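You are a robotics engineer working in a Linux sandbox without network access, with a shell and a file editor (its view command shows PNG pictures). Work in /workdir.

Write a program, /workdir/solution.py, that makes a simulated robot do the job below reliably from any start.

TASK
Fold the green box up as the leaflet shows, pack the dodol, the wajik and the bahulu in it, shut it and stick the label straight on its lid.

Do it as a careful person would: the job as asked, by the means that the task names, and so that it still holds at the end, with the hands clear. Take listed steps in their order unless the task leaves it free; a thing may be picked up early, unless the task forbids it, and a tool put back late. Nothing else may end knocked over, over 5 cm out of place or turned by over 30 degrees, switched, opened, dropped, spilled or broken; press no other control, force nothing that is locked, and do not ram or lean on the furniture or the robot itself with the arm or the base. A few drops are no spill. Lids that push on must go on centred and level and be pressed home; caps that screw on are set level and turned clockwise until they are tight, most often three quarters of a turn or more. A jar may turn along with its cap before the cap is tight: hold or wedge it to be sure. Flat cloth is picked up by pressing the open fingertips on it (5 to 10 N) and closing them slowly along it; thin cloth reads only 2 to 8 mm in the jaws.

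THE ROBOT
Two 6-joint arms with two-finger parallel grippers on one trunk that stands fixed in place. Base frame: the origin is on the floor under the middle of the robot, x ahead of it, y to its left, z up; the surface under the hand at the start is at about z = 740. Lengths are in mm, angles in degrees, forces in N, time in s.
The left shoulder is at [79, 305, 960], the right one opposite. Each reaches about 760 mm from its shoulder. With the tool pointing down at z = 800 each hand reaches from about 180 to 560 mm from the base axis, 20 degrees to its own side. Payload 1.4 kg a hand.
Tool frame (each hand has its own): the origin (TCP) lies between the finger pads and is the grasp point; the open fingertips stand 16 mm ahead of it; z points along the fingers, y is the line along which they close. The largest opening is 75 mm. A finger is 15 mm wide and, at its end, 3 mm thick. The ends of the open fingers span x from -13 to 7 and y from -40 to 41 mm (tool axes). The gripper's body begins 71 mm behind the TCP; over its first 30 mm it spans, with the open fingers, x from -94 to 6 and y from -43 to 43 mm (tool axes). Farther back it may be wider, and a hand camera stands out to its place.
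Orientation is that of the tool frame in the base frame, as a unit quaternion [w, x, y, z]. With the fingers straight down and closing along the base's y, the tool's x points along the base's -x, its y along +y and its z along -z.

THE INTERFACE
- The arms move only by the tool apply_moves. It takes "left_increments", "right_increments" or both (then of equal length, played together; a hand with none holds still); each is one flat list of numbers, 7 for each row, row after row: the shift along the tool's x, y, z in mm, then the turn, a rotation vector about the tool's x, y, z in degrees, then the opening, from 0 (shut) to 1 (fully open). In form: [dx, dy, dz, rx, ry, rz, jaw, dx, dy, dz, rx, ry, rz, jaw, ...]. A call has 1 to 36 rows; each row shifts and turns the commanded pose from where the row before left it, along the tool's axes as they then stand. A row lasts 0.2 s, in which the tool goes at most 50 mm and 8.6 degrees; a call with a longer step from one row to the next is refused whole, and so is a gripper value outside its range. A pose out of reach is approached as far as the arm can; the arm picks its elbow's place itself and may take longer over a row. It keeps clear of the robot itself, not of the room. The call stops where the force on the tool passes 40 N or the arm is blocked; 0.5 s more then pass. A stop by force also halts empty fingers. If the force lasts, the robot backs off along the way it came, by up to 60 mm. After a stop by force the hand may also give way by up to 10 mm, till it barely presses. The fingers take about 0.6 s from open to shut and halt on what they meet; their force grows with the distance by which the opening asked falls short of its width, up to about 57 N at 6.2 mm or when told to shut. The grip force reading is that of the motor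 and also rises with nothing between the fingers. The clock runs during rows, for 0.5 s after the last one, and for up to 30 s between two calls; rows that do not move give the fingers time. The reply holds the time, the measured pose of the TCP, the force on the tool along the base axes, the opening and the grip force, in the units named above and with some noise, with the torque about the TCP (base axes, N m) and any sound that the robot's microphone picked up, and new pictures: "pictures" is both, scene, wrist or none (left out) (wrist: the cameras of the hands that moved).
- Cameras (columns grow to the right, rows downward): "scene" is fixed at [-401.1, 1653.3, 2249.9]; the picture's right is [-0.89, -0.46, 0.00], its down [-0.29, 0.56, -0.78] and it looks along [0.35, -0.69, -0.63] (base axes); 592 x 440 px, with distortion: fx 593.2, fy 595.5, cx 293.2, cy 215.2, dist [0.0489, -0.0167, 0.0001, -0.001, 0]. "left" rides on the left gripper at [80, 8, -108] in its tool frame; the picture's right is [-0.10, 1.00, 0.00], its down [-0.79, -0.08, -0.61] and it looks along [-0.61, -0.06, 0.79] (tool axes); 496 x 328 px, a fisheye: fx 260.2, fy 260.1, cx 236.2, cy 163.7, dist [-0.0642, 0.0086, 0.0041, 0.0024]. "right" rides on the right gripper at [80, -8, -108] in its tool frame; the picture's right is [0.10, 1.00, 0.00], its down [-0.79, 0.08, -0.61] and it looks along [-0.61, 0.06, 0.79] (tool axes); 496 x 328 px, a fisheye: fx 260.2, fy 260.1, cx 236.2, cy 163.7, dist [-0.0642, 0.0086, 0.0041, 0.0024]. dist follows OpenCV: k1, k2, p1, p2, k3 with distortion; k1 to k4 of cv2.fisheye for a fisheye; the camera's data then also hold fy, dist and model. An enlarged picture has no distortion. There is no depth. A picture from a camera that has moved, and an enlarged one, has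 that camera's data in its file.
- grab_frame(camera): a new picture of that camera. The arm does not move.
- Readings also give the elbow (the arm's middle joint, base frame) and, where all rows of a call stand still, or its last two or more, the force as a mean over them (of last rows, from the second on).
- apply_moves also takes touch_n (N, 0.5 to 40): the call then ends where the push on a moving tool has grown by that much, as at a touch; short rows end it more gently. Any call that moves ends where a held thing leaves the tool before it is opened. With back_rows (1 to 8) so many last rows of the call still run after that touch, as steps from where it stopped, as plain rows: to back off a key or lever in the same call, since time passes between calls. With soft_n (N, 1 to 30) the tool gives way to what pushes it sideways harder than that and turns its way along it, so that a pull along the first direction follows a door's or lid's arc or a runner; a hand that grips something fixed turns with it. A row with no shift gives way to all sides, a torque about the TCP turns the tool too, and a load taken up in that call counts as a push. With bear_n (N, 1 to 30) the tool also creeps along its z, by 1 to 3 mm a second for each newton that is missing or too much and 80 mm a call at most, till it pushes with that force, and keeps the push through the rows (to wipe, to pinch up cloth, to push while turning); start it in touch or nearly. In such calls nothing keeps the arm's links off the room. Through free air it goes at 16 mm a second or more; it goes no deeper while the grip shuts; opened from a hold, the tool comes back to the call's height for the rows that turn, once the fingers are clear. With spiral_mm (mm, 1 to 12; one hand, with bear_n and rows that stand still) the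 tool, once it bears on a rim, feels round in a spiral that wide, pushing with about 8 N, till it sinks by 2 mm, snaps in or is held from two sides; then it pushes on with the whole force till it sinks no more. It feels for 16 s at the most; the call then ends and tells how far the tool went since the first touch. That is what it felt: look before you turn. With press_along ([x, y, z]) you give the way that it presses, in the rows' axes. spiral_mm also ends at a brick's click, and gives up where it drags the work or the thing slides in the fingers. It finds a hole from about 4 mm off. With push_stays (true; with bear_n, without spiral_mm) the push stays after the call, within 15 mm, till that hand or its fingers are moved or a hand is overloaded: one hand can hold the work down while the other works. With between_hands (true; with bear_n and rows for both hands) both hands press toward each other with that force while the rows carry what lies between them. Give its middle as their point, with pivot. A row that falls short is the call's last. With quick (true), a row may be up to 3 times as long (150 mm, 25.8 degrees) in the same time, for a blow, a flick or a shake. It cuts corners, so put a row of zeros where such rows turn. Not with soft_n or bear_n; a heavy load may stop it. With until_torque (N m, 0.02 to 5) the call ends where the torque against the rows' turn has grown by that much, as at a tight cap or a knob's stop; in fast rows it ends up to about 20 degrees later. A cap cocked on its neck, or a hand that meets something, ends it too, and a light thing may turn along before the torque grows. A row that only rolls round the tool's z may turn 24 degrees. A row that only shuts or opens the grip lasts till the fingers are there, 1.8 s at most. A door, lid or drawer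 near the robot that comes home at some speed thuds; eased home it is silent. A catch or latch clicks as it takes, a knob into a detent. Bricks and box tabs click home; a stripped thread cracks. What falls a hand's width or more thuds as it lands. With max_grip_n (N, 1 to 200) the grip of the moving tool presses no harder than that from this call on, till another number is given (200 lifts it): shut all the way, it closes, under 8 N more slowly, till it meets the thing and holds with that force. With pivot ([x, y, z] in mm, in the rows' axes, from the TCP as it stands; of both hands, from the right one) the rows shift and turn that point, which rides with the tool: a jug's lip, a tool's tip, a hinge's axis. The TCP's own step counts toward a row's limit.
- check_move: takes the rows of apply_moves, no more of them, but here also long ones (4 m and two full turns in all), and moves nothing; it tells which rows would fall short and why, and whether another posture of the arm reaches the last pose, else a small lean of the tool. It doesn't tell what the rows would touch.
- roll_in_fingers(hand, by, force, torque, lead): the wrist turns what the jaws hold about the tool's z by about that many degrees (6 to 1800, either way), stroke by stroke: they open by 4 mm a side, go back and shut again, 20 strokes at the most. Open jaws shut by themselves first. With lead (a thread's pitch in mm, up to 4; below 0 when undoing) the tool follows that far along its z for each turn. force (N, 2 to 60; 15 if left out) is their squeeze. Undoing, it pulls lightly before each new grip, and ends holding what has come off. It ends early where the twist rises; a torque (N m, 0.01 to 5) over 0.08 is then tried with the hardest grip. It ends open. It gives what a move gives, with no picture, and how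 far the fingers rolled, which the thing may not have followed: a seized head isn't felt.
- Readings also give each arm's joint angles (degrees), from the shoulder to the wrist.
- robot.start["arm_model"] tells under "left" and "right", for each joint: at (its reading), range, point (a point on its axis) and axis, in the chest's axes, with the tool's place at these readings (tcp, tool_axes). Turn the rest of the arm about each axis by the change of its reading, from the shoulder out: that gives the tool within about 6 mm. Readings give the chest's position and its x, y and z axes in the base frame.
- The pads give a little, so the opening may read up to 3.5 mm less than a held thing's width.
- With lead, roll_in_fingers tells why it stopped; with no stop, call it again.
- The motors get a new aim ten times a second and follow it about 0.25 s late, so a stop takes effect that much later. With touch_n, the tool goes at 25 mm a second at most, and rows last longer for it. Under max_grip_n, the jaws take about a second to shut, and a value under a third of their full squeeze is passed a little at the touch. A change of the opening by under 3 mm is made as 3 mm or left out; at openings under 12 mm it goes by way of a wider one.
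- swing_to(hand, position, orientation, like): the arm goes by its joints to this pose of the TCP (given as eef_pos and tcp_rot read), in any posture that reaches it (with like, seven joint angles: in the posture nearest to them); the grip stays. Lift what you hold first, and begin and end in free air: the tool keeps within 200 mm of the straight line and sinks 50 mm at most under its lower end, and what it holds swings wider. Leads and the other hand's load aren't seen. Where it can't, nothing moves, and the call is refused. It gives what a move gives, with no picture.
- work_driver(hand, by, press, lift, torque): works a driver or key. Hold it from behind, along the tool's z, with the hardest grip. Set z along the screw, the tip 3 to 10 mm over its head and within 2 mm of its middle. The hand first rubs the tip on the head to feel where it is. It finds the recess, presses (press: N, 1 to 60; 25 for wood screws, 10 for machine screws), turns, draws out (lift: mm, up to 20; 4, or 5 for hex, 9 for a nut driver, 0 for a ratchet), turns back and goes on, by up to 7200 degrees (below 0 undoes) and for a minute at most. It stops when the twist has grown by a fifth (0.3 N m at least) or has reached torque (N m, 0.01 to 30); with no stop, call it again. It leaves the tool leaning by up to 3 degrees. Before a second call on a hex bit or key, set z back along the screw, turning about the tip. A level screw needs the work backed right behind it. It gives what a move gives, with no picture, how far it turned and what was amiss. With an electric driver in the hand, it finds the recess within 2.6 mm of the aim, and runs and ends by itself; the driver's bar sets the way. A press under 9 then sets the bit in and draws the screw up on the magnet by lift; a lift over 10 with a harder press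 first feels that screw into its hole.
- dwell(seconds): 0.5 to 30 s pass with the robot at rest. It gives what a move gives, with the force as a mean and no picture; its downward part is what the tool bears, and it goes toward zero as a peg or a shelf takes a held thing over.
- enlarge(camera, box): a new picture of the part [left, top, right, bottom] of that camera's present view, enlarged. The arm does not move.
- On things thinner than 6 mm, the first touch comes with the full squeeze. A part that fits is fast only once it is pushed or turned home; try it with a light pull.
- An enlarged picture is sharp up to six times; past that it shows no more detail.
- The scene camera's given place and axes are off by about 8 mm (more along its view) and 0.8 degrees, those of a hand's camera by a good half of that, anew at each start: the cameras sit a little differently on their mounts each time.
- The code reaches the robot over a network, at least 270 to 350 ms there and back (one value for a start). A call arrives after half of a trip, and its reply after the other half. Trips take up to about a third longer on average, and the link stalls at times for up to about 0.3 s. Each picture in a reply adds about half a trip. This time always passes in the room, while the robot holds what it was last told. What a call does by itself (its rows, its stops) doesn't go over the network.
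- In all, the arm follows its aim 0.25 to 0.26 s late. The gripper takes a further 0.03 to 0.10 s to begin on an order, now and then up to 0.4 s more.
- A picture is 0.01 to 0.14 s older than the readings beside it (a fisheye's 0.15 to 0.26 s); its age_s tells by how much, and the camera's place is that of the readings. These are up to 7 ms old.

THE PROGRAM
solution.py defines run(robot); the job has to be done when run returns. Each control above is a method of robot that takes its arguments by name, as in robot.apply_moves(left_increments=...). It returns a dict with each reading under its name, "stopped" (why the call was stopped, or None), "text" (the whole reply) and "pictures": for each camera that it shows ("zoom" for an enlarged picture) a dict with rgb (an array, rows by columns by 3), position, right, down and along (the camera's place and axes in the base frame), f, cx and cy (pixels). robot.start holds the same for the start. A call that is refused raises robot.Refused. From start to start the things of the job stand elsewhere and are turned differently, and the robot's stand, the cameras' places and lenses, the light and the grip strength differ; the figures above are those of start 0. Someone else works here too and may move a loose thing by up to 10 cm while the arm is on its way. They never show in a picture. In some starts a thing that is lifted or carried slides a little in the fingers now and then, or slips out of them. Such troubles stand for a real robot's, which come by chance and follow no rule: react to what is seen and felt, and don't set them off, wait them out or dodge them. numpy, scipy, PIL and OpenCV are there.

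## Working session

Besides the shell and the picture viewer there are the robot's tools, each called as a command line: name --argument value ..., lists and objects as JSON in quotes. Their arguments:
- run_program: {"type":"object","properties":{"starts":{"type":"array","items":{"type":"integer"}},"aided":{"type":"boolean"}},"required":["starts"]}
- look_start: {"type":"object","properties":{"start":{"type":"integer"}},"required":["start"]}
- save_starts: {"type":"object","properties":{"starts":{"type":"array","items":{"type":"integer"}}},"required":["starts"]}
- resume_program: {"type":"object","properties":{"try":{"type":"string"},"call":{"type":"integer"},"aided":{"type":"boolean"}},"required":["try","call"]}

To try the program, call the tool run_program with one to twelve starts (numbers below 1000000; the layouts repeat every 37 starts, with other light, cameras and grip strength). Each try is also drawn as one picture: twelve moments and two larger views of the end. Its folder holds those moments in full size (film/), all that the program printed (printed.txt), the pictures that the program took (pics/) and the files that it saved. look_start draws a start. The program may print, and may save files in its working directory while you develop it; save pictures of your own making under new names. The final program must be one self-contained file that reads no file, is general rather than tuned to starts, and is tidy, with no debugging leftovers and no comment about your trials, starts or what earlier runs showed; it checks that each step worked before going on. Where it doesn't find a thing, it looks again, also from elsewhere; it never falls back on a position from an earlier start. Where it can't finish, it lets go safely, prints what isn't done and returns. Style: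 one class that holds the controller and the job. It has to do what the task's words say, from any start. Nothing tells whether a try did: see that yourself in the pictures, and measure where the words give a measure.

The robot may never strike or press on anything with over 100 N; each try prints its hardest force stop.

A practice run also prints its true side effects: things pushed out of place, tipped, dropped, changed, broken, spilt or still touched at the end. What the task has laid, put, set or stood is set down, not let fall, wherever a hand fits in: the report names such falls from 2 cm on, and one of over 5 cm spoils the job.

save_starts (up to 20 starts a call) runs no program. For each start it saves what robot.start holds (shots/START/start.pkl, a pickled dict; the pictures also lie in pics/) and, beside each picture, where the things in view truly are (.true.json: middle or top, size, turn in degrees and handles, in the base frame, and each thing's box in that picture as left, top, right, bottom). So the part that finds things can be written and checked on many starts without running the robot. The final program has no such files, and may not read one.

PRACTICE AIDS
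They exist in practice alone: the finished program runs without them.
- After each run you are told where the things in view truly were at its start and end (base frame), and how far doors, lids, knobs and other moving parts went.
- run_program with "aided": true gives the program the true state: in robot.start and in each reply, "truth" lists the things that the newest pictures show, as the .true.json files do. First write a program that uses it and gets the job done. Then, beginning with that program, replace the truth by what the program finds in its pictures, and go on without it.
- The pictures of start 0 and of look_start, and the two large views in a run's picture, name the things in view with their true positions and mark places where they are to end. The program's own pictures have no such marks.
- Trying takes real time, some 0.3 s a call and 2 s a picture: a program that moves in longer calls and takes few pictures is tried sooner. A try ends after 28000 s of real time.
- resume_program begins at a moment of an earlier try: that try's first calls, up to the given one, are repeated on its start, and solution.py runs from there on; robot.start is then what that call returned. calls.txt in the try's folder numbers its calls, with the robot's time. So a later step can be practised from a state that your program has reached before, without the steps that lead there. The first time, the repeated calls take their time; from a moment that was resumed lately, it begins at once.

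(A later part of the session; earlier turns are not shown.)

```bash
cd /workdir && cat src/00_head.py src/01_const.py src/10_arm.py src/15_room.py
```

```text
"""Folds the gift box, packs the three sweets, shuts the lid and sticks the label on it.

Lengths are in mm, angles in degrees, forces in N. The box frame lies on the table under the
middle of the box's floor: x along the long side, y toward the lid, z up.
"""
from types import SimpleNamespace

import cv2
import numpy as np
from scipy.ndimage import map_coordinates
from scipy.sparse import coo_matrix
from scipy.sparse.csgraph import dijkstra
from scipy.spatial import cKDTree
from scipy.spatial.transform import Rotation

HANDS = ("left", "right")
OTHER = {"left": "right", "right": "left"}
SIDE = {"left": 1, "right": -1}
X, Y, Z = np.eye(3)
TABLE = 740.0
TIP = 17.3
OPEN = 75.0


def sin(a):
    return np.sin(np.radians(a))


def cos(a):
    return np.cos(np.radians(a))


def wrap(a):
    return (a + 180) % 360 - 180


def norm(v):
    return np.linalg.norm(v, axis=-1)


def unit(v):
    v = np.asarray(v, float)
    return v / np.maximum(norm(v), 1e-9)[..., None]


def dot(a, b):
    return (a * b).sum(-1)


def pose(turn=np.eye(3), place=(0, 0, 0)):
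    turn, place = np.asarray(turn, float), np.asarray(place, float)
    m = np.zeros(np.broadcast_shapes(turn.shape[:-2], place.shape[:-1]) + (4, 4))
    m[..., :3, :3], m[..., :3, 3], m[..., 3, 3] = turn, place, 1
    return m


def shift(*v):
    return pose(place=v[0] if len(v) == 1 else v)


def spin(axis, angle):
    """Rotation matrices about an axis, or about rotation vectors if the angle is 1."""
    vectors = np.asarray(angle, float)[..., None] * axis
    return Rotation.from_rotvec(vectors.reshape(-1, 3), degrees=True).as_matrix().reshape(*vectors.shape, 3)


def swing(point, axis, angle):
    """The motion that turns about a line."""
    turn = spin(np.asarray(axis, float), angle)
    return pose(turn, point - turn @ point)


def inv(m):
    turn = np.swapaxes(m[..., :3, :3], -1, -2)
    return pose(turn, -(turn @ m[..., :3, 3:])[..., 0])


def carry(m, points):
    return np.asarray(points, float) @ np.swapaxes(m[..., :3, :3], -1, -2) + (
        m[..., None, :3, 3] if np.ndim(points) > 1 else m[..., :3, 3])


def motion(v):
    """A pose from six numbers: rotation vector, shift."""
    return pose(spin(v[..., :3], 1.0), v[..., 3:6])


def six(m):
    turns = Rotation.from_matrix(m[..., :3, :3].reshape(-1, 3, 3)).as_rotvec(degrees=True)
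    return np.concatenate([turns.reshape(*m.shape[:-2], 3), m[..., :3, 3]], -1)


def planar(x, y, yaw, z=TABLE):
    return pose(spin(Z, yaw), np.stack(np.broadcast_arrays(x, y, z), -1))


def heading(m):
    return np.degrees(np.arctan2(m[..., 1, 0], m[..., 0, 0]))


def project(camera, points):
    """Pixels of points that are given in the camera's own frame."""
    off = np.hypot(points[..., 0], points[..., 1]) + 1e-9
    k = camera.get("dist")
    if camera.get("model") == "fisheye":
        t = np.arctan2(off, points[..., 2])
        s = t * t
        scale = t * (1 + s * (k[0] + s * (k[1] + s * (k[2] + s * k[3])))) / off
    else:
        scale = 1 / np.maximum(points[..., 2], 1e-3)
        if k is not None:
            s = np.minimum((off * scale) ** 2, 2)
            scale = scale * (1 + s * (k[0] + s * (k[1] + s * k[4])))
    return points[..., :2] * scale[..., None] * (camera["f"], camera.get("fy", camera["f"])) + (
        camera["cx"], camera["cy"])


def camera_pose(camera):
    axes = np.c_[camera["right"], camera["down"], camera["along"]]
    return pose(Rotation.from_matrix(axes).as_matrix(), camera["position"])


def sample(image, pixels, outside=np.nan):
    return map_coordinates(image, [pixels[..., 1], pixels[..., 0]], order=1, cval=outside)


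def dotted(line, gap):
    """Points spread along a polyline, and the line's direction at each."""
    points, ways = [], []
    for a, b in zip(line[:-1], line[1:]):
        n = int(norm(b - a) / gap + 0.3)
        points += [a + (b - a) * (k + 0.5) / n for k in range(n)]
        ways += [unit(b - a)] * n
    return np.reshape(points, (-1, line.shape[1])), np.reshape(ways, (-1, line.shape[1]))


def peak(score, offsets, reach):
    """For each row, the place and height of the best peak, nearer ones preferred."""
    score = np.nan_to_num(score)
    inner = score[:, 1:-1]
    is_peak = (inner >= score[:, :-2]) & (inner > score[:, 2:])
    best = (inner * is_peak * np.exp(-0.5 * (offsets[1:-1] / reach) ** 2)).argmax(1) + 1
    row = np.arange(len(best))
    a, b, c = score[row, best - 1], score[row, best], score[row, best + 1]
    fine = 0.5 * (a - c) / np.minimum(a - 2 * b + c, -1e-9)
    return offsets[best] + (offsets[1] - offsets[0]) * np.clip(fine, -1, 1), b * is_peak[row, best - 1]


# The blank, lying flat. Each panel: its parent, the way in which it extends from its crease,
# the crease's distance from the middle along that way, and its outline from crease end to crease end.
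HALF_CARD = 1.5
FLOOR_X, FLOOR_Y, WALL = 98.3, 54.1, 63.1
EAR = [(95, 57), (143, 58), (147, 62), (147, 100), (122, 114), (95, 115.2)]
MIDDLE_PANELS = {
    "front": ("floor", -Y, 54.1, [(-97, -54.1), (-97, -117.3), (-11, -117.3), (-7.5, -109.5), (0, -106.5),
                                  (7.5, -109.5), (11, -117.3), (97, -117.3), (97, -54.1)]),
    "back": ("floor", Y, 54.1, [(97, 54.1), (97, 117.2), (-97, 117.2), (-97, 54.1)]),
    "lid": ("back", Y, 117.2, [(88, 117.2), (88, 221.8), (-88, 221.8), (-88, 117.2)]),
    "tuck": ("lid", Y, 221.8, [(83.5, 221.8), (83.5, 262), (81, 271), (75, 277), (67, 280), (-67, 280),
                               (-75, 277), (-81, 271), (-83.5, 262), (-83.5, 221.8)]),
}
SIDE_PANELS = {
    "front ear": ("front", 95, [(x, -y) for x, y in EAR[::-1]]),
    "back ear": ("back", 95, EAR),
    "outer": ("floor", 98.3, [(98.3, -55.5), (161.3, -55.5), (161.3, 55.5), (98.3, 55.5)]),
    "top": ("outer", 161.3, [(161.3, -53.5), (168.1, -53.5), (168.1, 53.5), (161.3, 53.5)]),
    "inner": ("top", 168.1, [(168.1, -51.5), (232, -49), (232, 49), (168.1, 51.5)]),
    "wing": ("lid", 87, [(87, 118), (100, 123), (115, 132), (130, 146), (143.5, 165), (143.5, 197), (87, 216.8)]),
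}
SLOT = [(89, 17), (89, 39.5), (94, 39.5), (94, 17), (89, 17)]

# The left gripper's outline as its camera sees it when it is open, from the fingertips.
GRIPPER_OUTLINE = [
    [(6.5, -62, -75), (7.4, -61.1, -71.3), (7.4, -55.1, -56.6), (7.1, -47.6, -38), (6.7, -44.4, -28.9),
     (6, -40.2, -1.3), (6, -37.5, -1.3), (-7.3, -37.5, -1.6), (-37.1, -37.5, -44.1), (-48.4, -37.5, -60.8)],
    [(-36.4, 37.5, -47.6), (-8.8, 37.5, -3.4), (6, 37.5, -1.3), (6, 40.2, -1.3), (7.2, 44.4, -29.9),
     (7.6, 49.8, -44), (7.1, 59.8, -67), (6.4, 60.6, -80.6)],
    [(2.3, -17.9, -88.6), (2.3, -1, -88.6)],
    [(8.4, 3.1, -81.7), (8.5, 21, -81.7)],
]

# For each joint: how far its motor and its gear give (degrees per N m), and its dead band from friction.
SOFTNESS = 1 / np.radians([80, 80, 80, 10, 10, 10])
GIVE = np.array([0.1, 0.03, 0.04, 0.25, 0.55, 0.4])
DEAD_BAND = np.array([0.22, 0.9, 0.62, 0.63, 0.48, 0.5])
# What is learnt about an arm: joint offsets, pose of its base, pose of its camera, give under load.
ARM_MEAN = np.r_[np.zeros(18), 0, 0, -0.1, 0.6, 0.9, 0]
ARM_SPREAD = np.r_[np.full(6, 3.0), 1, 1, 1, 15, 15, 8, 0.4, 0.4, 0.4, 4, 4, 6, 0.01, 0.2, 0.3, 0.5, 0.5, 0.5]
LOOK_NOISE = np.r_[np.full(3, 0.15), np.full(3, 0.7)]
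PLATE = (np.array([-150, -600, 801]), np.array([151, 600, 864]))

# A crease: its stiffness (N mm per degree and mm of length), the share of a bend that stays, the bend
# that springs back whole, and the time in which that part sets too while the bend is held.
CREASE, SET_SHARE, YIELD, CREEP = 0.04, 0.6, 15.0, 17.0
# Flaps that are lifted off the table: their length, and where along the crease they can be taken.
FLAPS = {"front": (63.2, (-72, -45, 45, 72)), "tuck": (58.2, (-48, 0, 48)),
         **{f"{h} inner": (60.0, (0,)) for h in HANDS}, **{f"{h} wing": (56.5, (181 * SIDE[h],)) for h in HANDS}}
HOLD, LEVER_PRESS, PINCH_PRESS = 17.0, 19.0, 7.5


class Snag(Exception):
    """A step that did not go as planned."""


def to(goal=None, **more):
    """A waypoint: goal (pose of the fingertips), force, at (where it acts), jaw, step, rows, angles (of the box)."""
    return dict(more, goal=goal)


def aimed(along, x):
    """The turn of a hand with its fingers along a way and its camera toward x."""
    along = unit(along)
    x = unit(x - along * dot(along, np.asarray(x, float))[..., None])
    return np.stack(np.broadcast_arrays(x, np.cross(along, x), along), -1)


def placed(turn, place, at=(0, 0, 0)):
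    """The pose with this turn that puts the hand's point `at` on a place."""
    return pose(turn, place) @ shift(-np.asarray(at, float))


def choices(*lists):
    """All the combinations of some values, as one array for each list."""
    return [v.ravel() for v in np.meshgrid(*(np.asarray(v) for v in lists), indexing="ij")]


def uprights(tilts=(14, 28)):
    """Turns of a hand that points more or less down, and their tilts."""
    tilt, way, roll = choices((0, *tilts), range(0, 360, 45), range(0, 360, 45))
    tilt, way, roll = (v[(tilt > 0) | (way == 0)] for v in (tilt, way, roll))
    return spin(np.c_[cos(way), sin(way), 0 * way], tilt) @ spin(Z, roll) @ spin(Y, 180), tilt


def box_distance(points, low, high):
    gap = np.maximum(low - points, points - high)
    return norm(np.maximum(gap, 0)) + np.minimum(gap.max(-1), 0)


class Packer:
    """The controller of the two arms, and the job."""

    def __init__(self, robot):
        self.robot = robot
        self.reply = robot.start
        self.arms = {h: self.read_arm(h) for h in HANDS}
        self.build_blank()
        self.build_gripper()
        self.angles = dict.fromkeys(self.panels, 0.0)
        self.unsure = dict.fromkeys(list(self.panels)[1:], 0.2)
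        self.box_places = []
        self.touched = True
        self.looks = []
        self.obstacles = {}
        self.sweets = {}
        self.failures = {}
        self.table_edge = 0.0
        self.random = np.random.default_rng(0)
        for h in HANDS:
            self.resync(h)

    # ---------------------------------------------------------------- kinematics

    def read_arm(self, h):
        model = self.robot.start["arm_model"][h]
        used = [0, 1, 3, 4, 5, 6]
        chest = np.array(self.robot.start["chest position"]).round(-1)
        a = SimpleNamespace(at=np.array(model["at"])[used], range=np.array(model["range"])[used],
                            points=np.array(model["point"])[used] + chest,
                            axes=unit(np.array(model["axis"])[used]))
        a.tool = pose(Rotation.from_matrix(np.transpose(model["tool_axes"])).as_matrix(),
                      model["tcp"] + chest) @ shift(0, 0, TIP)
        a.cross = np.cross(np.eye(3), a.axes[:, None])
        a.wrist = a.points[5] + a.axes[5] * dot(a.points[4] - a.points[5], a.axes[5])
        a.ahead = np.cross(a.axes[1], Z) * np.sign(dot(np.cross(a.axes[1], Z), a.points[1] - a.points[0]))
        a.mount = inv(self.read_pose(h)) @ camera_pose(self.robot.start["pictures"][h])
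        a.learnt, a.mean, a.weight = ARM_MEAN.copy(), ARM_MEAN.copy(), np.diag(ARM_SPREAD ** -2.0)
        a.jaw, a.load = self.reply[h + "_grip_width"], 0
        return a

    def read_pose(self, h):
        w, x, y, z = self.reply[h + "_tcp_rot"]
        return pose(Rotation.from_quat([x, y, z, w]).as_matrix(), self.reply[h + "_eef_pos"]) @ shift(0, 0, TIP)

    @staticmethod
    def chain(a, q):
        """Fingertip poses, joint points and joint axes for rows of joint angles."""
        turn, place = np.broadcast_to(np.eye(3), q.shape[:-1] + (3, 3)), np.zeros(3)
        s, c = sin(q - a.at)[..., None, None], cos(q - a.at)[..., None, None]
        points, axes = [], []
        for i, k in enumerate(a.cross):
            axes.append(turn @ a.axes[i])
            points.append(turn @ a.points[i] + place)
            turn = turn @ (np.eye(3) + s[..., i, :, :] * k + (1 - c[..., i, :, :]) * (k @ k))
            place = points[-1] - turn @ a.points[i]
        return pose(turn, place) @ a.tool, np.stack(points, -2), np.stack(axes, -2)

    def solve(self, a, goal):
        """Joint angles for fingertip poses, and how many degrees they stay within the arm's reach."""
        def signed(u, v, axis):
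            return np.degrees(np.arctan2(dot(np.cross(u, v), axis), dot(u, v) - dot(u, axis) * dot(v, axis)))

        def flat(v, ahead=a.ahead):
            return dot(v, ahead) + 1j * v[..., 2]

        wrist = goal[..., :3, :3] @ carry(inv(a.tool), a.wrist) + goal[..., :3, 3]
        ahead = unit((wrist - a.points[0]) * (1, 1, 0))
        roll = goal[..., :3, :3] @ (a.tool[:3, :3].T @ a.axes[5])
        pitch = np.angle(flat(roll, ahead) / flat(a.axes[5]))
        upper, fore = flat(a.points[2] - a.points[1]), flat(a.points[3] - a.points[2])
        reach = (flat(wrist - a.points[0], ahead) - flat(a.points[1] - a.points[0])
                 - flat(a.wrist - a.points[3]) * np.exp(1j * pitch))
        inner = (abs(reach) ** 2 - abs(upper) ** 2 - abs(fore) ** 2) / (2 * abs(upper * fore))
        elbow = -np.arccos(np.clip(inner, -1, 1)) - np.angle(fore / upper)
        shoulder = np.angle(reach / (upper + fore * np.exp(1j * elbow)))
        sense = a.axes[1:4] @ np.cross(a.ahead, Z)
        q = np.zeros(goal.shape[:-2] + (6,)) + a.at
        q[..., 0] += signed(a.ahead, ahead, a.axes[0])
        q[..., 1:4] += np.degrees(np.stack([shoulder, elbow, pitch - shoulder - elbow], -1)) * np.sign(sense)
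        q[..., 3] = wrap(q[..., 3])
        axes = self.chain(a, q)[2]
        q[..., 4] += signed(axes[..., 5, :], roll, axes[..., 4, :])
        tool, _, axes = self.chain(a, q)
        q[..., 5] = wrap(q[..., 5] + signed(tool[..., :3, 0], goal[..., :3, 0], axes[..., 5, :]))
        spare = np.minimum(q - a.range[:, 0], a.range[:, 1] - q).min(-1)
        return q, np.minimum(np.minimum(spare, 162 - q[..., 2]), (0.95 - inner) * 200)

    def torques(self, a, q, force=None, at=None):
        """Joint torques (N m): of the arm's own weight, or of a force at a point of the hand."""
        tool, points, axes = self.chain(a, q)
        if force is not None:
            point = (tool[..., :3, :3] @ at[..., None])[..., 0] + tool[..., :3, 3]
            return dot(np.cross(point[..., None, :] - points, force[..., None, :]), axes) / 1000
        masses = ((1.2, points[..., 1:3, :].mean(-2), 1), (1.0, points[..., 2:4, :].mean(-2), 2),
                  (0.4, points[..., 4, :], 3), (1.0, carry(tool, (-40, 0, -126)), 5))
        return sum(dot(np.cross(centre[..., None, :] - points, -9.81 * mass * Z), axes) * (np.arange(6) <= link)
                   for mass, centre, link in masses) / 1000

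    @staticmethod
    def base(a, learnt):
        return shift(a.points[0]) @ motion(learnt[6:12]) @ shift(-a.points[0])

    def true_pose(self, a, q, learnt):
        """Where the fingertips truly are when the motors of the unloaded arm read q."""
        return self.base(a, learnt) @ self.chain(a, q + learnt[:6] + learnt[18:] * self.torques(a, q))[0]

    def motor_angles(self, h, goal):
        """The readings at which the fingertips truly are at these poses, and the reach to spare."""
        a = self.arms[h]
        true, spare = self.solve(a, inv(self.base(a, a.learnt)) @ goal)
        q = true - a.learnt[:6]
        q = q - a.learnt[18:] * self.torques(a, q)
        return q, np.minimum(spare, np.minimum(q - a.range[:, 0], a.range[:, 1] - q).min(-1))

    def joints(self, h):
        """The joint angles as read, less what the arm gives under the force that it exerts."""
        a = self.arms[h]
        q = self.solve(a, self.read_pose(h))[0]
        return q - GIVE * self.torques(a, q, a.force, a.contact)

    def where(self, h):
        """The true pose of the fingertips now."""
        return self.true_pose(self.arms[h], self.joints(h), self.arms[h].learnt)

    def width(self, h):
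        return self.reply[h + "_grip_width"]

    # ---------------------------------------------------------------- moving

    def resync(self, h):
        """Takes the hand's present pose for what it was last told."""
        a = self.arms[h]
        a.force, a.contact, a.sense = np.zeros(3), np.zeros(3), np.zeros(6)
        a.told, a.q, a.goal = self.read_pose(h), self.joints(h), self.where(h)

    def expand(self, h, ways, step):
        """Rows (pose, force, contact point, jaw) that lead the hand through the waypoints."""
        a = self.arms[h]
        goal, force, contact, jaw, rows = a.goal, a.force, a.contact, a.jaw, []
        for way in ways if isinstance(ways, list) else [ways]:
            way = way if isinstance(way, dict) else to(way)
            end = goal if way["goal"] is None else way["goal"]
            end_force, end_contact = (np.asarray(way.get(k, v), float) for k, v in (("force", force), ("at", contact)))
            turn, line = six(inv(goal) @ end)[:3], end[:3, 3] - goal[:3, 3]
            if abs(way.get("jaw", jaw) - jaw) >= 3 or way.get("jaw") in (0, OPEN):
                jaw = way["jaw"]
            n = max(way.get("rows", 1), int(np.ceil(max(norm(line) / way.get("step", step), norm(turn) / 7.5) - 1e-6)))
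            for t in np.arange(1, n + 1) / n:
                rows.append((pose(goal[:3, :3] @ spin(turn, t), goal[:3, 3] + line * t),
                             force + (end_force - force) * t, contact + (end_contact - contact) * t, jaw))
            goal, force, contact = end, end_force, end_contact
        return rows

    def move(self, plans, step=30, **options):
        """Leads one hand or both through their waypoints, allowing for friction and for the soft joints."""
        plans = {h: self.expand(h, ways, step) for h, ways in plans.items()}
        solved = {}
        for h, rows in plans.items():
            goals, forces, contacts, _ = map(np.array, zip(*rows))
            q, spare = self.motor_angles(h, goals)
            if spare.min() < -1.5:
                raise Snag(f"the {h} hand can't reach there")
            solved[h] = q, self.torques(self.arms[h], q, forces, contacts)
        orders = {}
        for h, (q, push) in solved.items():
            a, orders[h] = self.arms[h], []
            for angles, torque, row in zip(q, push, plans[h]):
                a.sense = np.clip(a.sense + (angles - a.q) / 0.25, -1, 1)
                a.q, (a.goal, a.force, a.contact, a.jaw) = angles, row
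                orders[h].append((angles + DEAD_BAND * a.sense + torque * (SOFTNESS + GIVE), a.jaw))
        self.send(orders, **options)

    def settle(self, *hands, times=2, within=1.0):
        """Nudges the joints that friction has left off their aim."""
        for _ in range(times):
            orders = {}
            for h in hands:
                a = self.arms[h]
                if norm(a.goal[:3, 3] - self.where(h)[:3, 3]) < within:
                    continue
                off = a.q - self.joints(h)
                further = np.where(off * a.sense > 0, a.sense + off / DEAD_BAND, np.sign(off))
                a.sense = np.where(abs(off) > (0.08, 0.08, 0.08, 0.2, 0.2, 0.3), further, a.sense)
                push = self.torques(a, a.q, a.force, a.contact)
                orders[h] = [(a.q + DEAD_BAND * a.sense + push * (SOFTNESS + GIVE), a.jaw)]
            if orders:
                self.send(orders)

    def lack(self, h):
        """By what share the force that the hand meets is greater than the force allowed for."""
        a = self.arms[h]
        give = self.torques(a, a.q, a.force, a.contact) * (SOFTNESS + GIVE) / DEAD_BAND
        return give @ ((a.q - self.joints(h)) / DEAD_BAND) / (give @ give + 1)

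    def send(self, orders, **options):
        """Turns rows of joint angles into the robot's steps and plays them."""
        count = max(map(len, orders.values()))
        poses, rows = {}, {h: [] for h in orders}
        for h in orders:
            a = self.arms[h]
            orders[h] += orders[h][-1:] * (count - len(orders[h]))
            q = np.clip([order[0] for order in orders[h]], a.range[:, 0] + 0.4, a.range[:, 1] - 0.4)
            poses[h] = np.concatenate([a.told[None], self.chain(a, q)[0]]) @ shift(0, 0, -TIP)
        steps = {h: six(inv(p[:-1]) @ p[1:]) for h, p in poses.items()}
        for i in range(count):
            n = 1 + int(max(max(norm(s[i, :3]) / 8.5, norm(s[i, 3:]) / 49) for s in steps.values()))
            for h in orders:
                parts = motion(steps[h][i] * np.arange(n + 1)[:, None] / n)
                rows[h] += [[*d[3:], *d[:3], orders[h][i][1] / OPEN] for d in six(inv(parts[:-1]) @ parts[1:])]
        for h in orders:
            self.arms[h].told = poses[h][-1] @ shift(0, 0, TIP)
        for i in range(0, len(rows[h]), 36):
            self.reply = self.robot.apply_moves(
                **{h + "_increments": np.ravel(r[i:i + 36]).tolist() for h, r in rows.items()}, **options)
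            fault = self.reply["stopped"] or next((k + str(v) for k, v in self.reply.items() if "out of reach" in k), None)
            if fault:
                for h in orders:
                    self.resync(h)
                raise Snag("the arm stopped: " + fault)

    def wait(self, seconds):
        self.reply = self.robot.dwell(seconds=seconds)

    # ---------------------------------------------------------------- clearance

    def build_gripper(self):
        """Balls (x, y, z, radius) that fill the shut fingers and the rest of the left hand."""
        finger, rim = [], []
        for depth in (2, 7, 13, 20, 28, 37, 47, 58, 70):
            r = np.interp(depth, (0, 28, 66), (1.5, 3.6, 11.5))
            back = -6.5 - 0.85 * depth + r
            row = np.linspace(back, 6.5 - r, 2 + int((6 - back) / max(2 * r, 11)))
            finger += [(x, r, -depth, r) for x in row]
            rim += [depth in (2, 37, 70) and x in (row[0], row[-1]) for x in row]
        palm = [(x, y, -96, 14) for x in (-80, -56, -32, -8) for y in (-30, -10, 10, 30)]
        rest = [(-44, 0, z, 31) for z in (-136, -161, -186)] + [(x, 5, -142, 7) for x in (0, 20, 40, 60)] + [(86, 8, -135, 16)]
        self.fingers = np.vstack([finger, np.array(finger) * (1, -1, 1, 1)])
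        self.hand = np.vstack([self.fingers, palm, rest])
        self.radii = np.r_[self.hand[:, 3], 31, 29, 35, 35, [32] * 5]
        self.rim = np.flatnonzero(rim * 2 + [abs(ball[1]) > 20 for ball in palm] + [True] * (len(rest) + 9))

    def hand_balls(self, h, goal, jaw):
        """Centres of the balls that fill a hand."""
        opening = np.sign(self.hand[:, 1]) * (np.arange(len(self.hand)) < len(self.fingers))
        return carry(goal, self.hand[:, :3] * (1, SIDE[h], 1)
                     + Y * (opening * SIDE[h] * np.asarray(jaw)[..., None] / 2)[..., None])

    def balls(self, h, q, jaw):
        """Centres of the balls that fill an arm, in its own reckoning."""
        tool, points, axes = self.chain(self.arms[h], q)
        wrist = carry(tool, (-44, 0, -183))
        out = unit(points[..., 4, :] - wrist)
        more = [wrist + out * 45, wrist + out * 68] + [points[..., 3, :] + axes[..., 3, :] * d for d in (12, -12)]
        more += [points[..., 3, :] + (points[..., 2, :] - points[..., 3, :]) * t for t in np.linspace(0.2, 1, 5)]
        return np.concatenate([self.hand_balls(h, tool, jaw), np.stack(more, -2)], -2)

    def true_balls(self, h, q, jaw):
        a = self.arms[h]
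        return carry(self.base(a, a.learnt), self.balls(h, q + a.learnt[:6] + a.learnt[18:] * self.torques(a, q), jaw))

    def body(self, h, q, jaw, push=0):
        """An arm's balls as the robot reckons them from its orders, and as they truly are."""
        return np.stack([self.balls(h, q + push * (SOFTNESS + GIVE), jaw), self.true_balls(h, q, jaw)], -3)

    def stance(self, h):
        a = self.arms[h]
        return self.body(h, a.q, a.jaw, self.torques(a, a.q, a.force, a.contact))

    def slabs(self, angles=None, place=np.eye(4)):
        """The panels of the box that stand off the table, as slabs (pose, low corner, high corner)."""
        return {name: (place @ fold, np.r_[panel.outline.min(0), 0], np.r_[panel.outline.max(0), 2 * HALF_CARD])
                for (name, panel), fold in zip(self.panels.items(), self.folded(angles).values())
                if (panel.outline @ fold[2, :2]).max() + fold[2, 3] > 8}

    def box_slabs(self):
        return self.slabs(place=self.box) if self.box_places else {}

    def gap(self, centres, slabs, touch=()):
        """What balls have to spare from slabs. The fingers may come nearer, and may touch some."""
        is_finger = np.arange(centres.shape[-2]) < len(self.fingers)
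        spare, gaps = self.radii[:len(is_finger)] + np.where(is_finger, 2, 7), np.full(centres.shape[:-2], 99.0)
        for name, (place, low, high) in slabs.items():
            first = len(self.fingers) if name in touch else 0
            distance = box_distance(carry(inv(place), centres[..., first:, :]), low, high)
            gaps = np.minimum(gaps, (distance - spare[first:]).min(-1))
        return gaps

    def room(self, body, touch=()):
        """What an arm has to spare from the robot's trunk, the table and the things that stand about."""
        true, count = body[..., 1, :, :], len(self.fingers)
        trunk = (box_distance(body[..., self.rim, :], *PLATE) - self.radii[self.rim]).min(-1) - (25, 8)
        above = true[..., 2] - self.radii - TABLE
        table = np.minimum(above[..., count:].min(-1) - 7, np.where(above[..., :count].min(-1) < -4, -9, 99))
        return np.minimum(np.minimum(trunk.min(-1), table), self.gap(true, self.obstacles, touch))

    def apart(self, one, other):
        """What two arms have to spare from each other."""
        p, q, radii = one[..., self.rim, :], other[..., self.rim, :], self.radii[self.rim]
        square = dot(p, p)[..., None] + dot(q, q)[..., None, :] - 2 * p @ np.swapaxes(q, -1, -2)
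        return ((np.sqrt(np.maximum(square, 0)) - radii - radii[:, None]).min((-1, -2)) - (29, 12)).min(-1)

    def between(self, a, start, end, step=38):
        """Rows of joint angles that lead evenly from one posture to another."""
        poses = self.chain(a, np.linspace(start, end, 9))[0]
        steps = six(inv(poses[:-1]) @ poses[1:])
        count = int(8 * max(norm(steps[:, 3:]).max() / step, norm(steps[:, :3]).max() / 8)) + 1
        return np.linspace(start, end, count + 1)[1:]

    def route(self, h, goal, jaw):
        """Rows of joint angles that take a hand to a pose through free air, or None."""
        a, other = self.arms[h], self.stance(OTHER[h])
        slabs = self.box_slabs()
        end = self.motor_angles(h, goal)[0]

        def room(q):
            body = self.body(h, np.stack([q, q], 1), np.array([jaw, a.jaw]))
            true = body[..., 1, :, :]
            return np.min([self.room(body), self.apart(body, other), self.gap(true, slabs) - a.load,
                           true[..., 2].min(-1) - TABLE - 12 - a.load], (0, 2))

        first, last = room(np.array([a.q, end]))
        lifts = [(0, 0), (0, 50), (50, 0), (50, 50), (50, 120), (120, 50), (120, 120), (200, 200)]
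        tries = [[shift(0, 0, up) @ p for p, up in zip((a.goal, goal), ups) if up] for ups in lifts]
        tries += [[a.goal @ shift(0, 0, -back), goal @ shift(0, 0, -back)] for back in (40, 90)]
        for _ in range(60):
            via = shift(self.random.normal(0, 70, 3) + (0, 40 * SIDE[h], 110))
            tries.append([shift(0, 0, 40) @ a.goal, via @ a.goal, via @ goal, shift(0, 0, 40) @ goal][self.random.integers(2):])
        for vias in tries:
            stops, spare = self.motor_angles(h, np.array([*vias, goal]))
            if spare[:-1].min(initial=9) < 0:
                continue
            path = np.vstack([self.between(a, p, q, 19) for p, q in zip([a.q, *stops], stops)])
            need = np.minimum(first + np.arange(len(path)) * 2, last + np.arange(len(path))[::-1] * 2) - 1.5
            if (room(path) >= np.minimum(need, 12)).all():
                return np.vstack([self.between(a, p, q) for p, q in zip([a.q, *stops], stops)])
        return None

    def travel(self, h, goal, jaw=None):
        a = self.arms[h]
        jaw = a.jaw if jaw is None else jaw
        path = self.route(h, goal, jaw)
        if path is None:
            raise Snag(f"the {h} hand has no free way")
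        orders = []
        for q in path:
            a.sense, a.q = np.clip(a.sense + (q - a.q) / 0.25, -1, 1), q
            orders.append((q + DEAD_BAND * a.sense, jaw))
        a.goal, a.jaw, a.force = goal, jaw, np.zeros(3)
        self.send({h: orders})

    def park(self, h):
        goal = pose(aimed(-Z, (-1, -0.3 * SIDE[h], 0)), (260, 420 * SIDE[h], 930))
        if norm(self.arms[h].goal[:3, 3] - goal[:3, 3]) > 40:
            self.travel(h, goal)

    def reach(self, h, goal, jaw=None, body=None):
        """Brings a hand to a pose, with the other one out of the way of it and of its work."""
        jaw = self.arms[h].jaw if jaw is None else jaw
        body = self.body(h, self.motor_angles(h, goal)[0], jaw) if body is None else body
        if self.apart(body, self.stance(OTHER[h])).min() < 25 or self.route(h, goal, jaw) is None:
            self.park(OTHER[h])
        self.travel(h, goal, jaw)
```

```bash
cd /workdir && cat src/20_vision.py
```

```text
    # ---------------------------------------------------------------- the box's shape

    def build_blank(self):
        """The panels, and points along their cut edges and creases."""
        table = dict(MIDDLE_PANELS)
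        for h in HANDS:
            for name, (parent, crease, outline) in SIDE_PANELS.items():
                table[f"{h} {name}"] = (f"{h} {parent}" if parent in SIDE_PANELS else parent, -SIDE[h] * X, crease,
                                        (np.array(outline) * (-SIDE[h], 1))[::-SIDE[h]])
        floor = np.array([(-1, -1), (1, -1), (1, 1), (-1, 1)]) * (FLOOR_X, FLOOR_Y)
        self.panels = {"floor": SimpleNamespace(parent=None, outline=floor, line=["floor"])}
        for name, (parent, way, crease, outline) in table.items():
            self.panels[name] = SimpleNamespace(
                parent=parent, way=way, hinge=way * crease + Z * HALF_CARD, axis=np.cross(way, Z),
                outline=np.array(outline, float), line=self.panels[parent].line + [name])
        names = list(self.panels)
        lines = [("floor", "floor", (np.array(SLOT) * (sx, sy))[::sx * sy]) for sx in (1, -1) for sy in (1, -1)]
        for name, panel in self.panels.items():
            hull = cv2.convexHull(panel.outline.astype(np.float32))[:, 0]
            panel.normals = unit(np.roll(hull, -1, 0) - hull) @ [[0, -1], [1, 0]]
            panel.limits = dot(panel.normals, hull)
            panel.length = norm(panel.outline[0] - panel.outline[-1])
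            if panel.parent:
                lines += [(name, name, panel.outline[[-1, 0]]), (panel.parent, name, panel.outline[[0, -1]])]
            if panel.parent and name not in ("back", "lid"):
                lines.append((name, "floor", panel.outline))
        rows = []
        for name, crease, line in lines:
            points, ways = dotted(line, 5.0)
            for point, way in zip(points, ways):
                inside = [p for p in self.panels.values() if p.parent == name and crease == "floor"
                          and abs(point @ p.way[:2] - p.hinge @ p.way) < 2.5]
                if not inside or name == "floor":
                    rows.append((*point, way[1], -way[0], names.index(name), names.index(crease)))
        rows = np.array(rows)
        self.edges = SimpleNamespace(points=np.c_[rows[:, :2], np.full(len(rows), HALF_CARD)],
                                     normals=np.c_[rows[:, 2:4], np.zeros(len(rows))],
                                     panel=rows[:, 4].astype(int), crease=rows[:, 5].astype(int))
        self.moved_by = np.array([[other in panel.line[1:] for other in names] for panel in self.panels.values()])

    def folded(self, angles=None):
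        """Each panel's motion from the flat blank to its place at these crease angles."""
        angles = {**self.angles, **(angles or {})}
        poses = {"floor": np.eye(4)}
        for name, panel in list(self.panels.items())[1:]:
            poses[name] = poses[panel.parent] @ swing(panel.hinge, panel.axis, angles[name])
        return poses

    @property
    def box(self):
        return planar(*self.box_places[-1])

    def hidden(self, eye, points, poses, balls):
        """Which points (box frame) the box itself or an arm hides from the eye."""
        rays = points - eye
        length = norm(rays)
        out = np.zeros(len(points), bool)
        for panel, place in zip(self.panels.values(), poses):
            start, ways = carry(inv(place), eye), rays @ place[:3, :3]
            t = (HALF_CARD - start[2]) / np.where(abs(ways[:, 2]) < 1e-6, 1e-6, ways[:, 2])
            hits = start[:2] + ways[:, :2] * t[:, None]
            out |= (t > 0) & ((1 - t) * length > 1.5) & (hits @ panel.normals.T < panel.limits + 0.5).all(1)
        centres, radii = balls[0] - eye, balls[1]
        far = norm(centres)
        along = (rays / length[:, None]) @ centres.T
        near = far ** 2 - along ** 2 < (radii + 1.5 + 0.02 * far) ** 2
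        return out | (near & (along > 0) & (along < length[:, None] + radii) & (far > 40)).any(1)

    def edge_points(self, eye, angles):
        """The edges of the faces that are turned toward the eye, in the box frame."""
        poses = np.array(list(self.folded(angles).values()))
        e, own = self.edges, poses[self.edges.panel]
        middle = (own[:, :3, :3] @ e.points[..., None])[..., 0] + own[:, :3, 3]
        outward, up = (own[:, :3, :3] @ e.normals[..., None])[..., 0], own[:, :3, 2]
        facing = dot(unit(eye - middle), up)
        fold = np.array([{**self.angles, **angles}[name] for name in self.panels])[e.crease]
        side = np.sign(facing)
        mitre = np.clip(-side * np.tan(np.radians(fold) / 2), -2, 0.6)
        points = middle + HALF_CARD * (up * side[:, None] + outward * mitre[:, None])
        usable = (abs(facing) > 0.15) & ((e.crease == 0) | (fold > 25))
        return points, outward, up, usable, poses

    # ---------------------------------------------------------------- seeing the box

    def shoot(self, h):
        """A picture of a hand's camera, with what the fitting needs."""
        self.reply = {**self.reply, **self.robot.grab_frame(camera=h)}
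        return self.prepare(h, self.reply["pictures"][h])

    def prepare(self, h, camera):
        rgb = cv2.GaussianBlur(camera["rgb"].astype(np.float32), (0, 0), 0.6)
        return SimpleNamespace(hand=h, camera=camera, rgb=rgb, green=rgb[..., 1] - rgb[..., 0], light=rgb.mean(2),
                               q=self.joints(h), arms={k: (self.joints(k), self.width(k)) for k in HANDS})

    def eye(self, view, learnt=None):
        """The true pose of the camera that took a view."""
        a = self.arms[view.hand]
        learnt = a.learnt if learnt is None else learnt
        return self.true_pose(a, view.q, learnt) @ a.mount @ motion(learnt[12:18])

    def arm_balls(self, view, frame):
        return carry(frame, np.vstack([self.true_balls(h, *view.arms[h]) for h in HANDS])), np.tile(self.radii, 2)

    def find_edges(self, view, eye, angles, reach):
        """Looks across each visible edge of the model for the edge in the picture."""
        points, outward, up, usable, poses = self.edge_points(eye[:3, 3], angles)
        local = inv(eye)
        pixels = project(view.camera, carry(local, points))
        height, width = view.light.shape
        usable &= (abs(pixels - (width / 2, height / 2)) < (width / 2 - 4, height / 2 - 4)).all(1)
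        usable &= unit(carry(local, points))[:, 2] > 0.55
        index = np.flatnonzero(usable)
        index = index[~self.hidden(eye[:3, 3], points[index], poses, self.arm_balls(view, eye @ inv(self.eye(view))))]
        points, outward, pixels = points[index], outward[index], pixels[index]
        across = unit(project(view.camera, carry(local, points + np.cross(up[index], outward))) - pixels)[:, ::-1] * (1, -1)
        across *= np.sign(dot(project(view.camera, carry(local, points + outward)) - pixels, across))[:, None]
        offsets = np.arange(-reach - 3.5, reach + 3.6, 0.5)
        line = pixels[:, None] + across[:, None] * offsets[:, None]
        green, light = sample(view.green, line), sample(view.light, line)
        inside, beyond = green[:, :-10], green[:, 10:]
        is_green = inside > 0.17 * light[:, :-10] + 3
        colour = (green[:, 3:-7] - green[:, 7:-3]) / np.maximum(inside, 8)
        shade = abs(light[:, 3:-7] - light[:, 7:-3]) / (light[:, :-10] + light[:, 10:] + 10) * 2
        on_green = (beyond > 0.17 * light[:, 10:] + 3) & (np.minimum(green[:, 7:-3], green[:, 8:-2]) > 0.15 * light[:, 7:-3])
        found, strength = peak(is_green * np.where(on_green, np.minimum(shade * 1.5, shade * 0.3 + 0.2), colour),
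                               offsets[5:-5], reach)
        return SimpleNamespace(index=index, points=points, across=across, target=pixels + across * found[:, None],
                               off=found, strength=strength, poses=poses)

    def fit_box(self, view, eye, guess, spread, reaches):
        """Fits the camera's pose (box frame) and the creases to a view.

        spread: how far the box (shift, yaw) and the camera (turn, shift) may be off.
        """
        names, free = list(self.panels), self.unsure
        columns = [names.index(name) for name in free]
        prior = np.r_[spread[0], spread[0], spread[1], [spread[2]] * 3, [spread[3]] * 3, list(free.values())] ** -2.0
        x, start = np.zeros(len(prior)), eye

        def state():
            return (inv(planar(*x[:3], 0)) @ start @ motion(x[3:9]),
                    {name: guess.get(name, self.angles[name]) + d for name, d in zip(free, x[9:])})

        for reach in reaches:
            eye, angles = state()
            e = self.find_edges(view, eye, angles, reach)
            good = e.strength > 0.14
            index, points, across, off = e.index[good], e.points[good], e.across[good], e.off[good]
            local = carry(inv(eye), points)
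            slope = np.stack([dot(project(view.camera, local + d * 0.1) - project(view.camera, local), across) * 10
                              for d in np.eye(3)], -1)
            in_box = slope @ eye[:3, :3].T
            parts = [in_box[:, :2], np.radians(np.cross(points, in_box)[:, 2:]),
                     -np.radians(np.cross(local, slope)), -slope]
            for name, column in zip(free, columns):
                panel, place = self.panels[name], e.poses[column]
                parts.append((np.radians(np.cross(points - carry(place, panel.hinge), in_box) @ (place[:3, :3] @ panel.axis))
                              * self.moved_by[self.edges.panel[index], column])[:, None])
            jacobian, change = np.hstack(parts), np.zeros(len(x))
            trust = np.clip(e.strength[good] / 0.5, 0.25, 1) ** 2 * np.where(self.edges.crease[index] > 0, 0.3, 1)
            for scale in (reach, reach / 2, reach / 3, reach / 4, reach / 4):
                weight = trust / (1 + ((off - jacobian @ change) / scale) ** 2) ** 2 / max(1, reach / 2) ** 2
                normal, pull = jacobian.T @ (jacobian * weight[:, None]), jacobian.T @ (weight * off)
                change = np.linalg.solve(normal + np.diag(prior), pull - prior * x)
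            x = x + change
        eye, angles = state()
        normal, pull = normal[3:, 3:], pull[3:] - normal[3:] @ change
        creases = np.linalg.inv(normal[6:, 6:] + np.diag(prior[9:]))
        hit = np.zeros(len(e.index), bool)
        hit[good] = abs(off - jacobian @ change) < 1.3
        doubt = np.diag(np.linalg.inv(jacobian.T @ (jacobian * weight[:, None]) + np.diag(prior))) ** 0.5
        return SimpleNamespace(
            eye=eye, angles=angles, moved=x[:3], doubt=dict(zip(free, doubt[9:])), place_doubt=doubt[:3],
            hits=hit.sum(), share=hit.mean() if len(hit) else 0.0, score=hit.sum() - 0.7 * (~hit).sum(), edges=e, hit=hit,
            seen={name: hit[(self.edges.panel[e.index] == k) & (self.edges.crease[e.index] == 0)] for k, name in enumerate(names)},
            normal=normal[:6, :6] - normal[:6, 6:] @ creases @ normal[6:, :6],
            pull=pull[:6] - normal[:6, 6:] @ creases @ (pull[6:] - prior[9:] * x[9:]))

    # ---------------------------------------------------------------- learning the arms

    def fit_mount(self, view):
        """Finds how the camera sits on the open hand, from the fingers' outline."""
        h = view.hand
        a = self.arms[h]
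        points, ways = (np.vstack(v) * (1, SIDE[h], 1) for v in zip(*(dotted(np.array(line, float), 2.5)
                                                                     for line in GRIPPER_OUTLINE)))
        image = view.rgb[..., 1]
        dark = np.median(image[-38:-13, 170:330])
        x, prior = np.zeros(6), ARM_SPREAD[12:18] ** -2.0

        def pixels(x, ahead=0.0):
            return project(view.camera, carry(inv(a.mount @ motion(x)), points + ways * ahead))

        for reach in (24, 18, 12, 8, 4, 2, 2):
            here = pixels(x)
            across = unit(pixels(x, 0.2) - here)[:, ::-1] * (SIDE[h], -SIDE[h])
            offsets = np.arange(-reach - 4, reach + 4.1, 0.5)
            line = sample(image, here[:, None] + across[:, None] * offsets[:, None])
            off, strength = peak((line[:, 8:-4] - line[:, 4:-8]) * (line[:, :-12] < dark * 1.6)
                                 * (line[:, 12:] > 1.35 * line[:, :-12]), offsets[6:-6], reach)
            jacobian = np.stack([dot(pixels(x + d * 0.01) - here, across) * 100 for d in np.eye(6)], -1)
            change = np.zeros(6)
            for scale in (reach, reach / 2, reach / 4, reach / 4):
                weight = (strength > 12) / (1 + ((off - jacobian @ change) / scale) ** 2) ** 2 / max(1, reach / 2) ** 2
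                normal = jacobian.T @ (jacobian * weight[:, None]) + np.diag(prior)
                change = np.linalg.solve(normal, jacobian.T @ (weight * off) - prior * x)
            x = x + change
        if (weight > 0.5).mean() < 0.55:
            return False
        a.mean[12:18] = a.learnt[12:18] = x
        a.weight[12:18, 12:18] = np.linalg.inv(np.linalg.inv(normal) + np.diag([0.05] * 3 + [0.3] * 3) ** 2)
        return True

    def look_errors(self, looks):
        """How far the model is off at some looks of one hand, its slopes, and the unknowns that these belong to."""
        h, size = looks[0].hand, len(ARM_MEAN)
        many = SimpleNamespace(hand=h, **{k: np.array([getattr(look, k) for look in looks])
                                          for k in ("q", "eye", "place")})
        places = np.array(self.box_places)[many.place]

        def error(d):
            return six(inv(planar(*(places + d[size:]).T) @ many.eye) @ self.eye(many, self.arms[h].learnt + d[:size]))

        off = error(np.zeros(size + 3))
        slopes = np.stack([(error(d * 0.01) - off) * 100 for d in np.eye(size + 3)], -1)
        return off, slopes, [np.r_[np.arange(size) + HANDS.index(h) * size, 2 * size + 3 * k + np.arange(3)]
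                             for k in many.place]

    def remember(self, view, fit):
        """Keeps what a fit tells about the camera's pose over the box, and learns from it."""
        soften = np.linalg.inv(np.eye(6) + fit.normal * LOOK_NOISE ** 2)
        look = SimpleNamespace(hand=view.hand, q=view.q, eye=fit.eye, place=len(self.box_places) - 1,
                               normal=soften @ fit.normal, pull=soften @ fit.pull)
        if self.looks and not self.touched:
            off, slope, index = (v[0] for v in self.look_errors([look]))
            noise = np.linalg.inv(look.normal + 1e-4 * np.eye(6))
            off = off - noise @ look.pull
            self.touched = off @ np.linalg.solve(slope @ self.doubt[np.ix_(index, index)] @ slope.T + noise, off) > 60
        if self.touched:
            place = self.eye(view) @ inv(fit.eye)
            self.box_places.append(np.r_[place[:2, 3], heading(place)])
            look.place, self.touched = look.place + 1, False
        self.looks.append(look)
        self.adjust()

    def adjust(self, rounds=2):
        """Finds the arms' errors and the box's places that agree best with all the looks."""
        size = len(ARM_MEAN)
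        for _ in range(rounds):
            normal = np.diag(np.r_[np.zeros(2 * size), np.full(3 * len(self.box_places), 1e-3)])
            pull = np.zeros(len(normal))
            for i, (h, a) in enumerate(self.arms.items()):
                own = np.arange(size) + i * size
                normal[np.ix_(own, own)] += a.weight
                pull[own] -= a.weight @ (a.learnt - a.mean)
                looks = [look for look in self.looks if look.hand == h]
                for look, off, slope, index in zip(looks, *self.look_errors(looks)) if looks else ():
                    force = look.pull - look.normal @ off
                    look.misfit = force @ np.linalg.solve(look.normal + 1e-3 * np.eye(6), force)
                    trust = 1 / (1 + look.misfit / 40) if len(looks) > 4 else 1
                    normal[np.ix_(index, index)] += trust * slope.T @ look.normal @ slope
                    pull[index] += trust * slope.T @ force
            change = np.linalg.solve(normal, pull)
            for i, a in enumerate(self.arms.values()):
                a.learnt = a.learnt + change[i * size:(i + 1) * size]
            self.box_places = list(self.box_places + change[2 * size:].reshape(-1, 3))
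        self.doubt = np.linalg.inv(normal)
        for a in self.arms.values():
            a.goal = self.true_pose(a, a.q, a.learnt)

    def look(self, h, view=None, guesses=({},)):
        """Looks at the box and updates its place and its creases. Returns the fit if the box was seen."""
        view, fits = view or self.shoot(h), []
        known = sum(look.hand == h for look in self.looks) > 4
        fine, wide = (6, 4, 3, 2, 2), (20, 16, 12, 8, 5, 3, 2, 2)

        def starts():
            if known:
                yield self.box, (3, 1, 0.5, 2), fine if len(guesses) == 1 else wide[2:]
            if self.box_places:
                yield self.box, (15, 4, 0.7, 3) if known else (20, 5, 4, 20), wide
            if not any(fit.share > 0.6 for fit in fits):
                for place in self.spot_box(view):
                    yield place, (20, 6, 0.7, 3) if known else (25, 6, 4, 20), wide

        for place, spread, reaches in starts():
            fits += [self.fit_box(view, inv(place) @ self.eye(view), guess, spread, reaches) for guess in guesses]
            if self.box_places and max(fit.share for fit in fits) > 0.7:
                break
        fit = max(fits, key=lambda fit: fit.score, default=None)
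        if fit is None or fit.hits < 50 or fit.share < 0.55:
            return None
        for name, doubt in fit.doubt.items():
            self.angles[name], self.unsure[name] = fit.angles[name], min(self.unsure[name], max(1.5 * doubt, 1.0))
        self.remember(view, fit)
        return fit

    def vantages(self, h, target, far=(190, 290), count=500):
        """Free poses in which a hand's camera looks down on a point, and how far the arm has to go for each."""
        a = self.arms[h]
        turns = (spin(self.random.uniform(-32, 32, (count, 3)) * (1, 1, 0), 1.0)
                 @ spin(Z, self.random.uniform(-180, 180, count)) @ spin(Y, 180))
        goals = placed(turns, target, carry(a.mount, unit((0, -0.27, 1)) * self.random.uniform(*far, (count, 1))))
        q, spare = self.motor_angles(h, goals)
        goals, q = goals[spare > 5], q[spare > 5]
        body = self.body(h, q, OPEN)
        good = np.minimum(self.room(body), self.gap(body[:, 1], self.box_slabs())) > 14
        good &= goals[:, 2, 3] > TABLE + 45
        return goals[good], norm((q[good] - a.q) * (2, 2, 1.5, 1, 1, 0.7))

    def insight(self, h, goal, names):
        """How well a hand's camera would see, from a pose, the worst of some creases and the box as a whole."""
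        eye = inv(self.box) @ goal @ self.arms[h].mount
        points, outward, up, usable, poses = self.edge_points(eye[:3, 3], {})
        local = carry(inv(eye), points)
        usable &= (abs(project(self.robot.start["pictures"][h], local) - (248, 150)) < (230, 140)).all(1) & (local[:, 2] > 0)
        hand = self.hand_balls(h, inv(self.box) @ goal, OPEN), self.radii[:len(self.hand)]
        usable[usable] = ~self.hidden(eye[:3, 3], points[usable], poses, hand)
        rays = points - eye[:3, 3]
        across = unit(np.cross(np.cross(up, outward), rays)) / norm(rays)[:, None]
        seen = [usable.sum() / 130]
        for name in names:
            k, panel = list(self.panels).index(name), self.panels[name]
            moves = np.cross(poses[k, :3, :3] @ panel.axis, points - carry(poses[k], panel.hinge))
            seen.append(norm(dot(moves, across) * usable * self.moved_by[self.edges.panel, k]) / 0.6)
        return min(*seen, 1.2)

    def inspect(self, h, after, disturbed=()):
        """Finds out how the creases stand that a step should have brought to these angles."""
        before = {name: self.angles[name] for name in after}
        guesses = [{name: before[name] + (after[name] - before[name]) * t for name in after} for t in (1, 0, 0.55, 1.25)]
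        self.angles.update(after)
        self.unsure.update({name: max(self.unsure[name], 2.5) for name in self.unsure if abs(self.angles[name]) > 8})
        self.unsure.update({**dict.fromkeys(disturbed, 7.0), **dict.fromkeys(after, 12.0)})
        names = [name for name in after if "top" not in name]
        middle = np.mean([carry(self.folded()[name], [*self.panels[name].outline.mean(0), 0]) for name in ["floor", *names]], 0)
        for attempt in range(6):
            hand = h if attempt % 3 < 2 else OTHER[h]
            if attempt or self.insight(hand, self.arms[hand].goal, names) < 0.7:
                goals, far = self.vantages(hand, carry(self.box, middle))
                near = np.argsort(far + (far < 35 * bool(attempt)) * 500)[:30]
                if not len(near):
                    continue
                best = max(near, key=lambda k: self.insight(hand, goals[k], names) - far[k] / 400 + self.random.uniform(0, 0.1))
                self.reach(hand, goals[best], OPEN)
            fit = self.look(hand, guesses=guesses if after else ({},))
            if fit and all(fit.doubt[name] < 4 + 5 * ("inner" in name) and fit.seen[name].sum() >= 0.4 * len(fit.seen[name]) for name in names):
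                return True
            self.unsure.update(dict.fromkeys(after, 12.0))
        return False

    def calibrate(self, h, count):
        """Looks at the flat blank from postures that differ widely."""
        a, n = self.arms[h], 3000
        tips = np.c_[self.random.uniform(220, 470, n), self.box[1, 3] + self.random.uniform(-240, 240, n),
                     TABLE + self.random.uniform(95, 190, n)]
        goals = pose(spin(np.c_[self.random.uniform(-42, 42, (n, 2)), np.zeros(n)], 1.0)
                     @ spin(Z, self.random.uniform(-180, 180, n)) @ spin(Y, 180.0), tips)
        q, spare = self.motor_angles(h, goals)
        goals, q = goals[spare > 8], q[spare > 8]
        local = carry(inv(goals @ a.mount) @ self.box, self.edges.points[::6])
        pixels = project(self.robot.start["pictures"][h], local)
        good = (((pixels > 10) & (pixels < (485, 230))).all(-1) & (local[..., 2] > 0)).mean(-1) > 0.55
        body = self.body(h, q[good], OPEN)
        good[good] = np.minimum(self.room(body), self.apart(body, self.stance(OTHER[h]))) > 25
        goals, q = goals[good], q[good] * (2, 2, 1.5, 1, 1, 0.5)
        chosen = [norm(q - q.mean(0)).argmax()]
        while len(chosen) < min(count, len(q)):
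            chosen.append(norm(q[:, None] - q[chosen]).min(1).argmax())
        while chosen:
            nearest = min(chosen, key=lambda k: norm(q[k] - a.q * (2, 2, 1.5, 1, 1, 0.5)))
            chosen.remove(nearest)
            if self.route(h, goals[nearest], OPEN) is not None:
                self.travel(h, goals[nearest], OPEN)
                self.look(h)

    def top_view(self, view, cell=6.0, height=0.0):
        """The view laid onto the table: colours, where they count, and the cells' places."""
        grid = np.stack(np.meshgrid(np.arange(-120, 1000, cell), np.arange(-720, 720, cell), [TABLE + height],
                                    indexing="ij"), -1)[:, :, 0]
        local = carry(inv(self.eye(view)), grid)
        pixels = project(view.camera, local).astype(np.float32)
        rgb = cv2.remap(view.rgb, pixels[..., 0], pixels[..., 1], cv2.INTER_LINEAR)
        seen = cv2.remap(self.free_pixels(view), pixels[..., 0], pixels[..., 1], cv2.INTER_NEAREST) > 0
        return rgb, seen & (unit(local)[..., 2] > 0.55), grid

    def free_pixels(self, view):
        """The part of a view that no arm covers."""
        free = np.ones(view.light.shape, np.uint8)
        centres, radii = self.arm_balls(view, inv(self.eye(view)))
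        for centre, radius, pixel in zip(centres, radii, project(view.camera, centres)):
            if norm(centre) > 40 and centre[2] > 0:
                size = view.camera["f"] * np.arcsin(min(0.99, (radius + 3) / norm(centre))) + 3
                cv2.circle(free, tuple(pixel.astype(int)), int(size), 0, -1)
        return free

    def spot_box(self, view):
        """Poses at which the box, as it is folded, covers the green of a view."""
        red, green, blue = np.moveaxis(view.rgb, -1, 0)
        evidence = np.where((green > 1.25 * red + 4) & (green > 1.08 * blue + 3), 1.0, -1.0) * self.free_pixels(view)
        grid = np.stack(choices(np.arange(-225, 230, 25.0), np.arange(-105, 280, 25.0), [HALF_CARD]), -1)
        points = np.vstack([carry(fold, grid[(grid[:, :2] @ panel.normals.T < panel.limits).all(1)])
                            for panel, fold in zip(self.panels.values(), self.folded().values())])
        known = len(self.looks) > 8
        middle, spread = (self.box_places[-1], np.array([130, 130, 35])) if known else ((380, 0, 0), np.array([250, 330, 180]))
        places = middle + spread * self.random.uniform(-1, 1, (3000 if known else 9000, 3))
        for size in (24, 16, 10, 6, 4):
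            local = carry(inv(self.eye(view)) @ planar(*places.T), points)
            pixels = project(view.camera, local).astype(np.float32)
            scores = (cv2.remap(evidence, pixels[..., 0], pixels[..., 1], cv2.INTER_NEAREST) * (local[..., 2] > 0)).sum(1)
            best = []
            while len(best) < 4 and scores.max() > 15:
                best.append(places[scores.argmax()])
                scores[norm(wrap((places - best[-1]) * (0.25, 0.25, 1))) < 18] = 0
            if not best:
                return []
            places = np.vstack([best, np.repeat(best, 250, 0) + self.random.normal(0, size, (250 * len(best), 3)) * (1, 1, 0.4)])
        return [planar(*place) for place in best]
```

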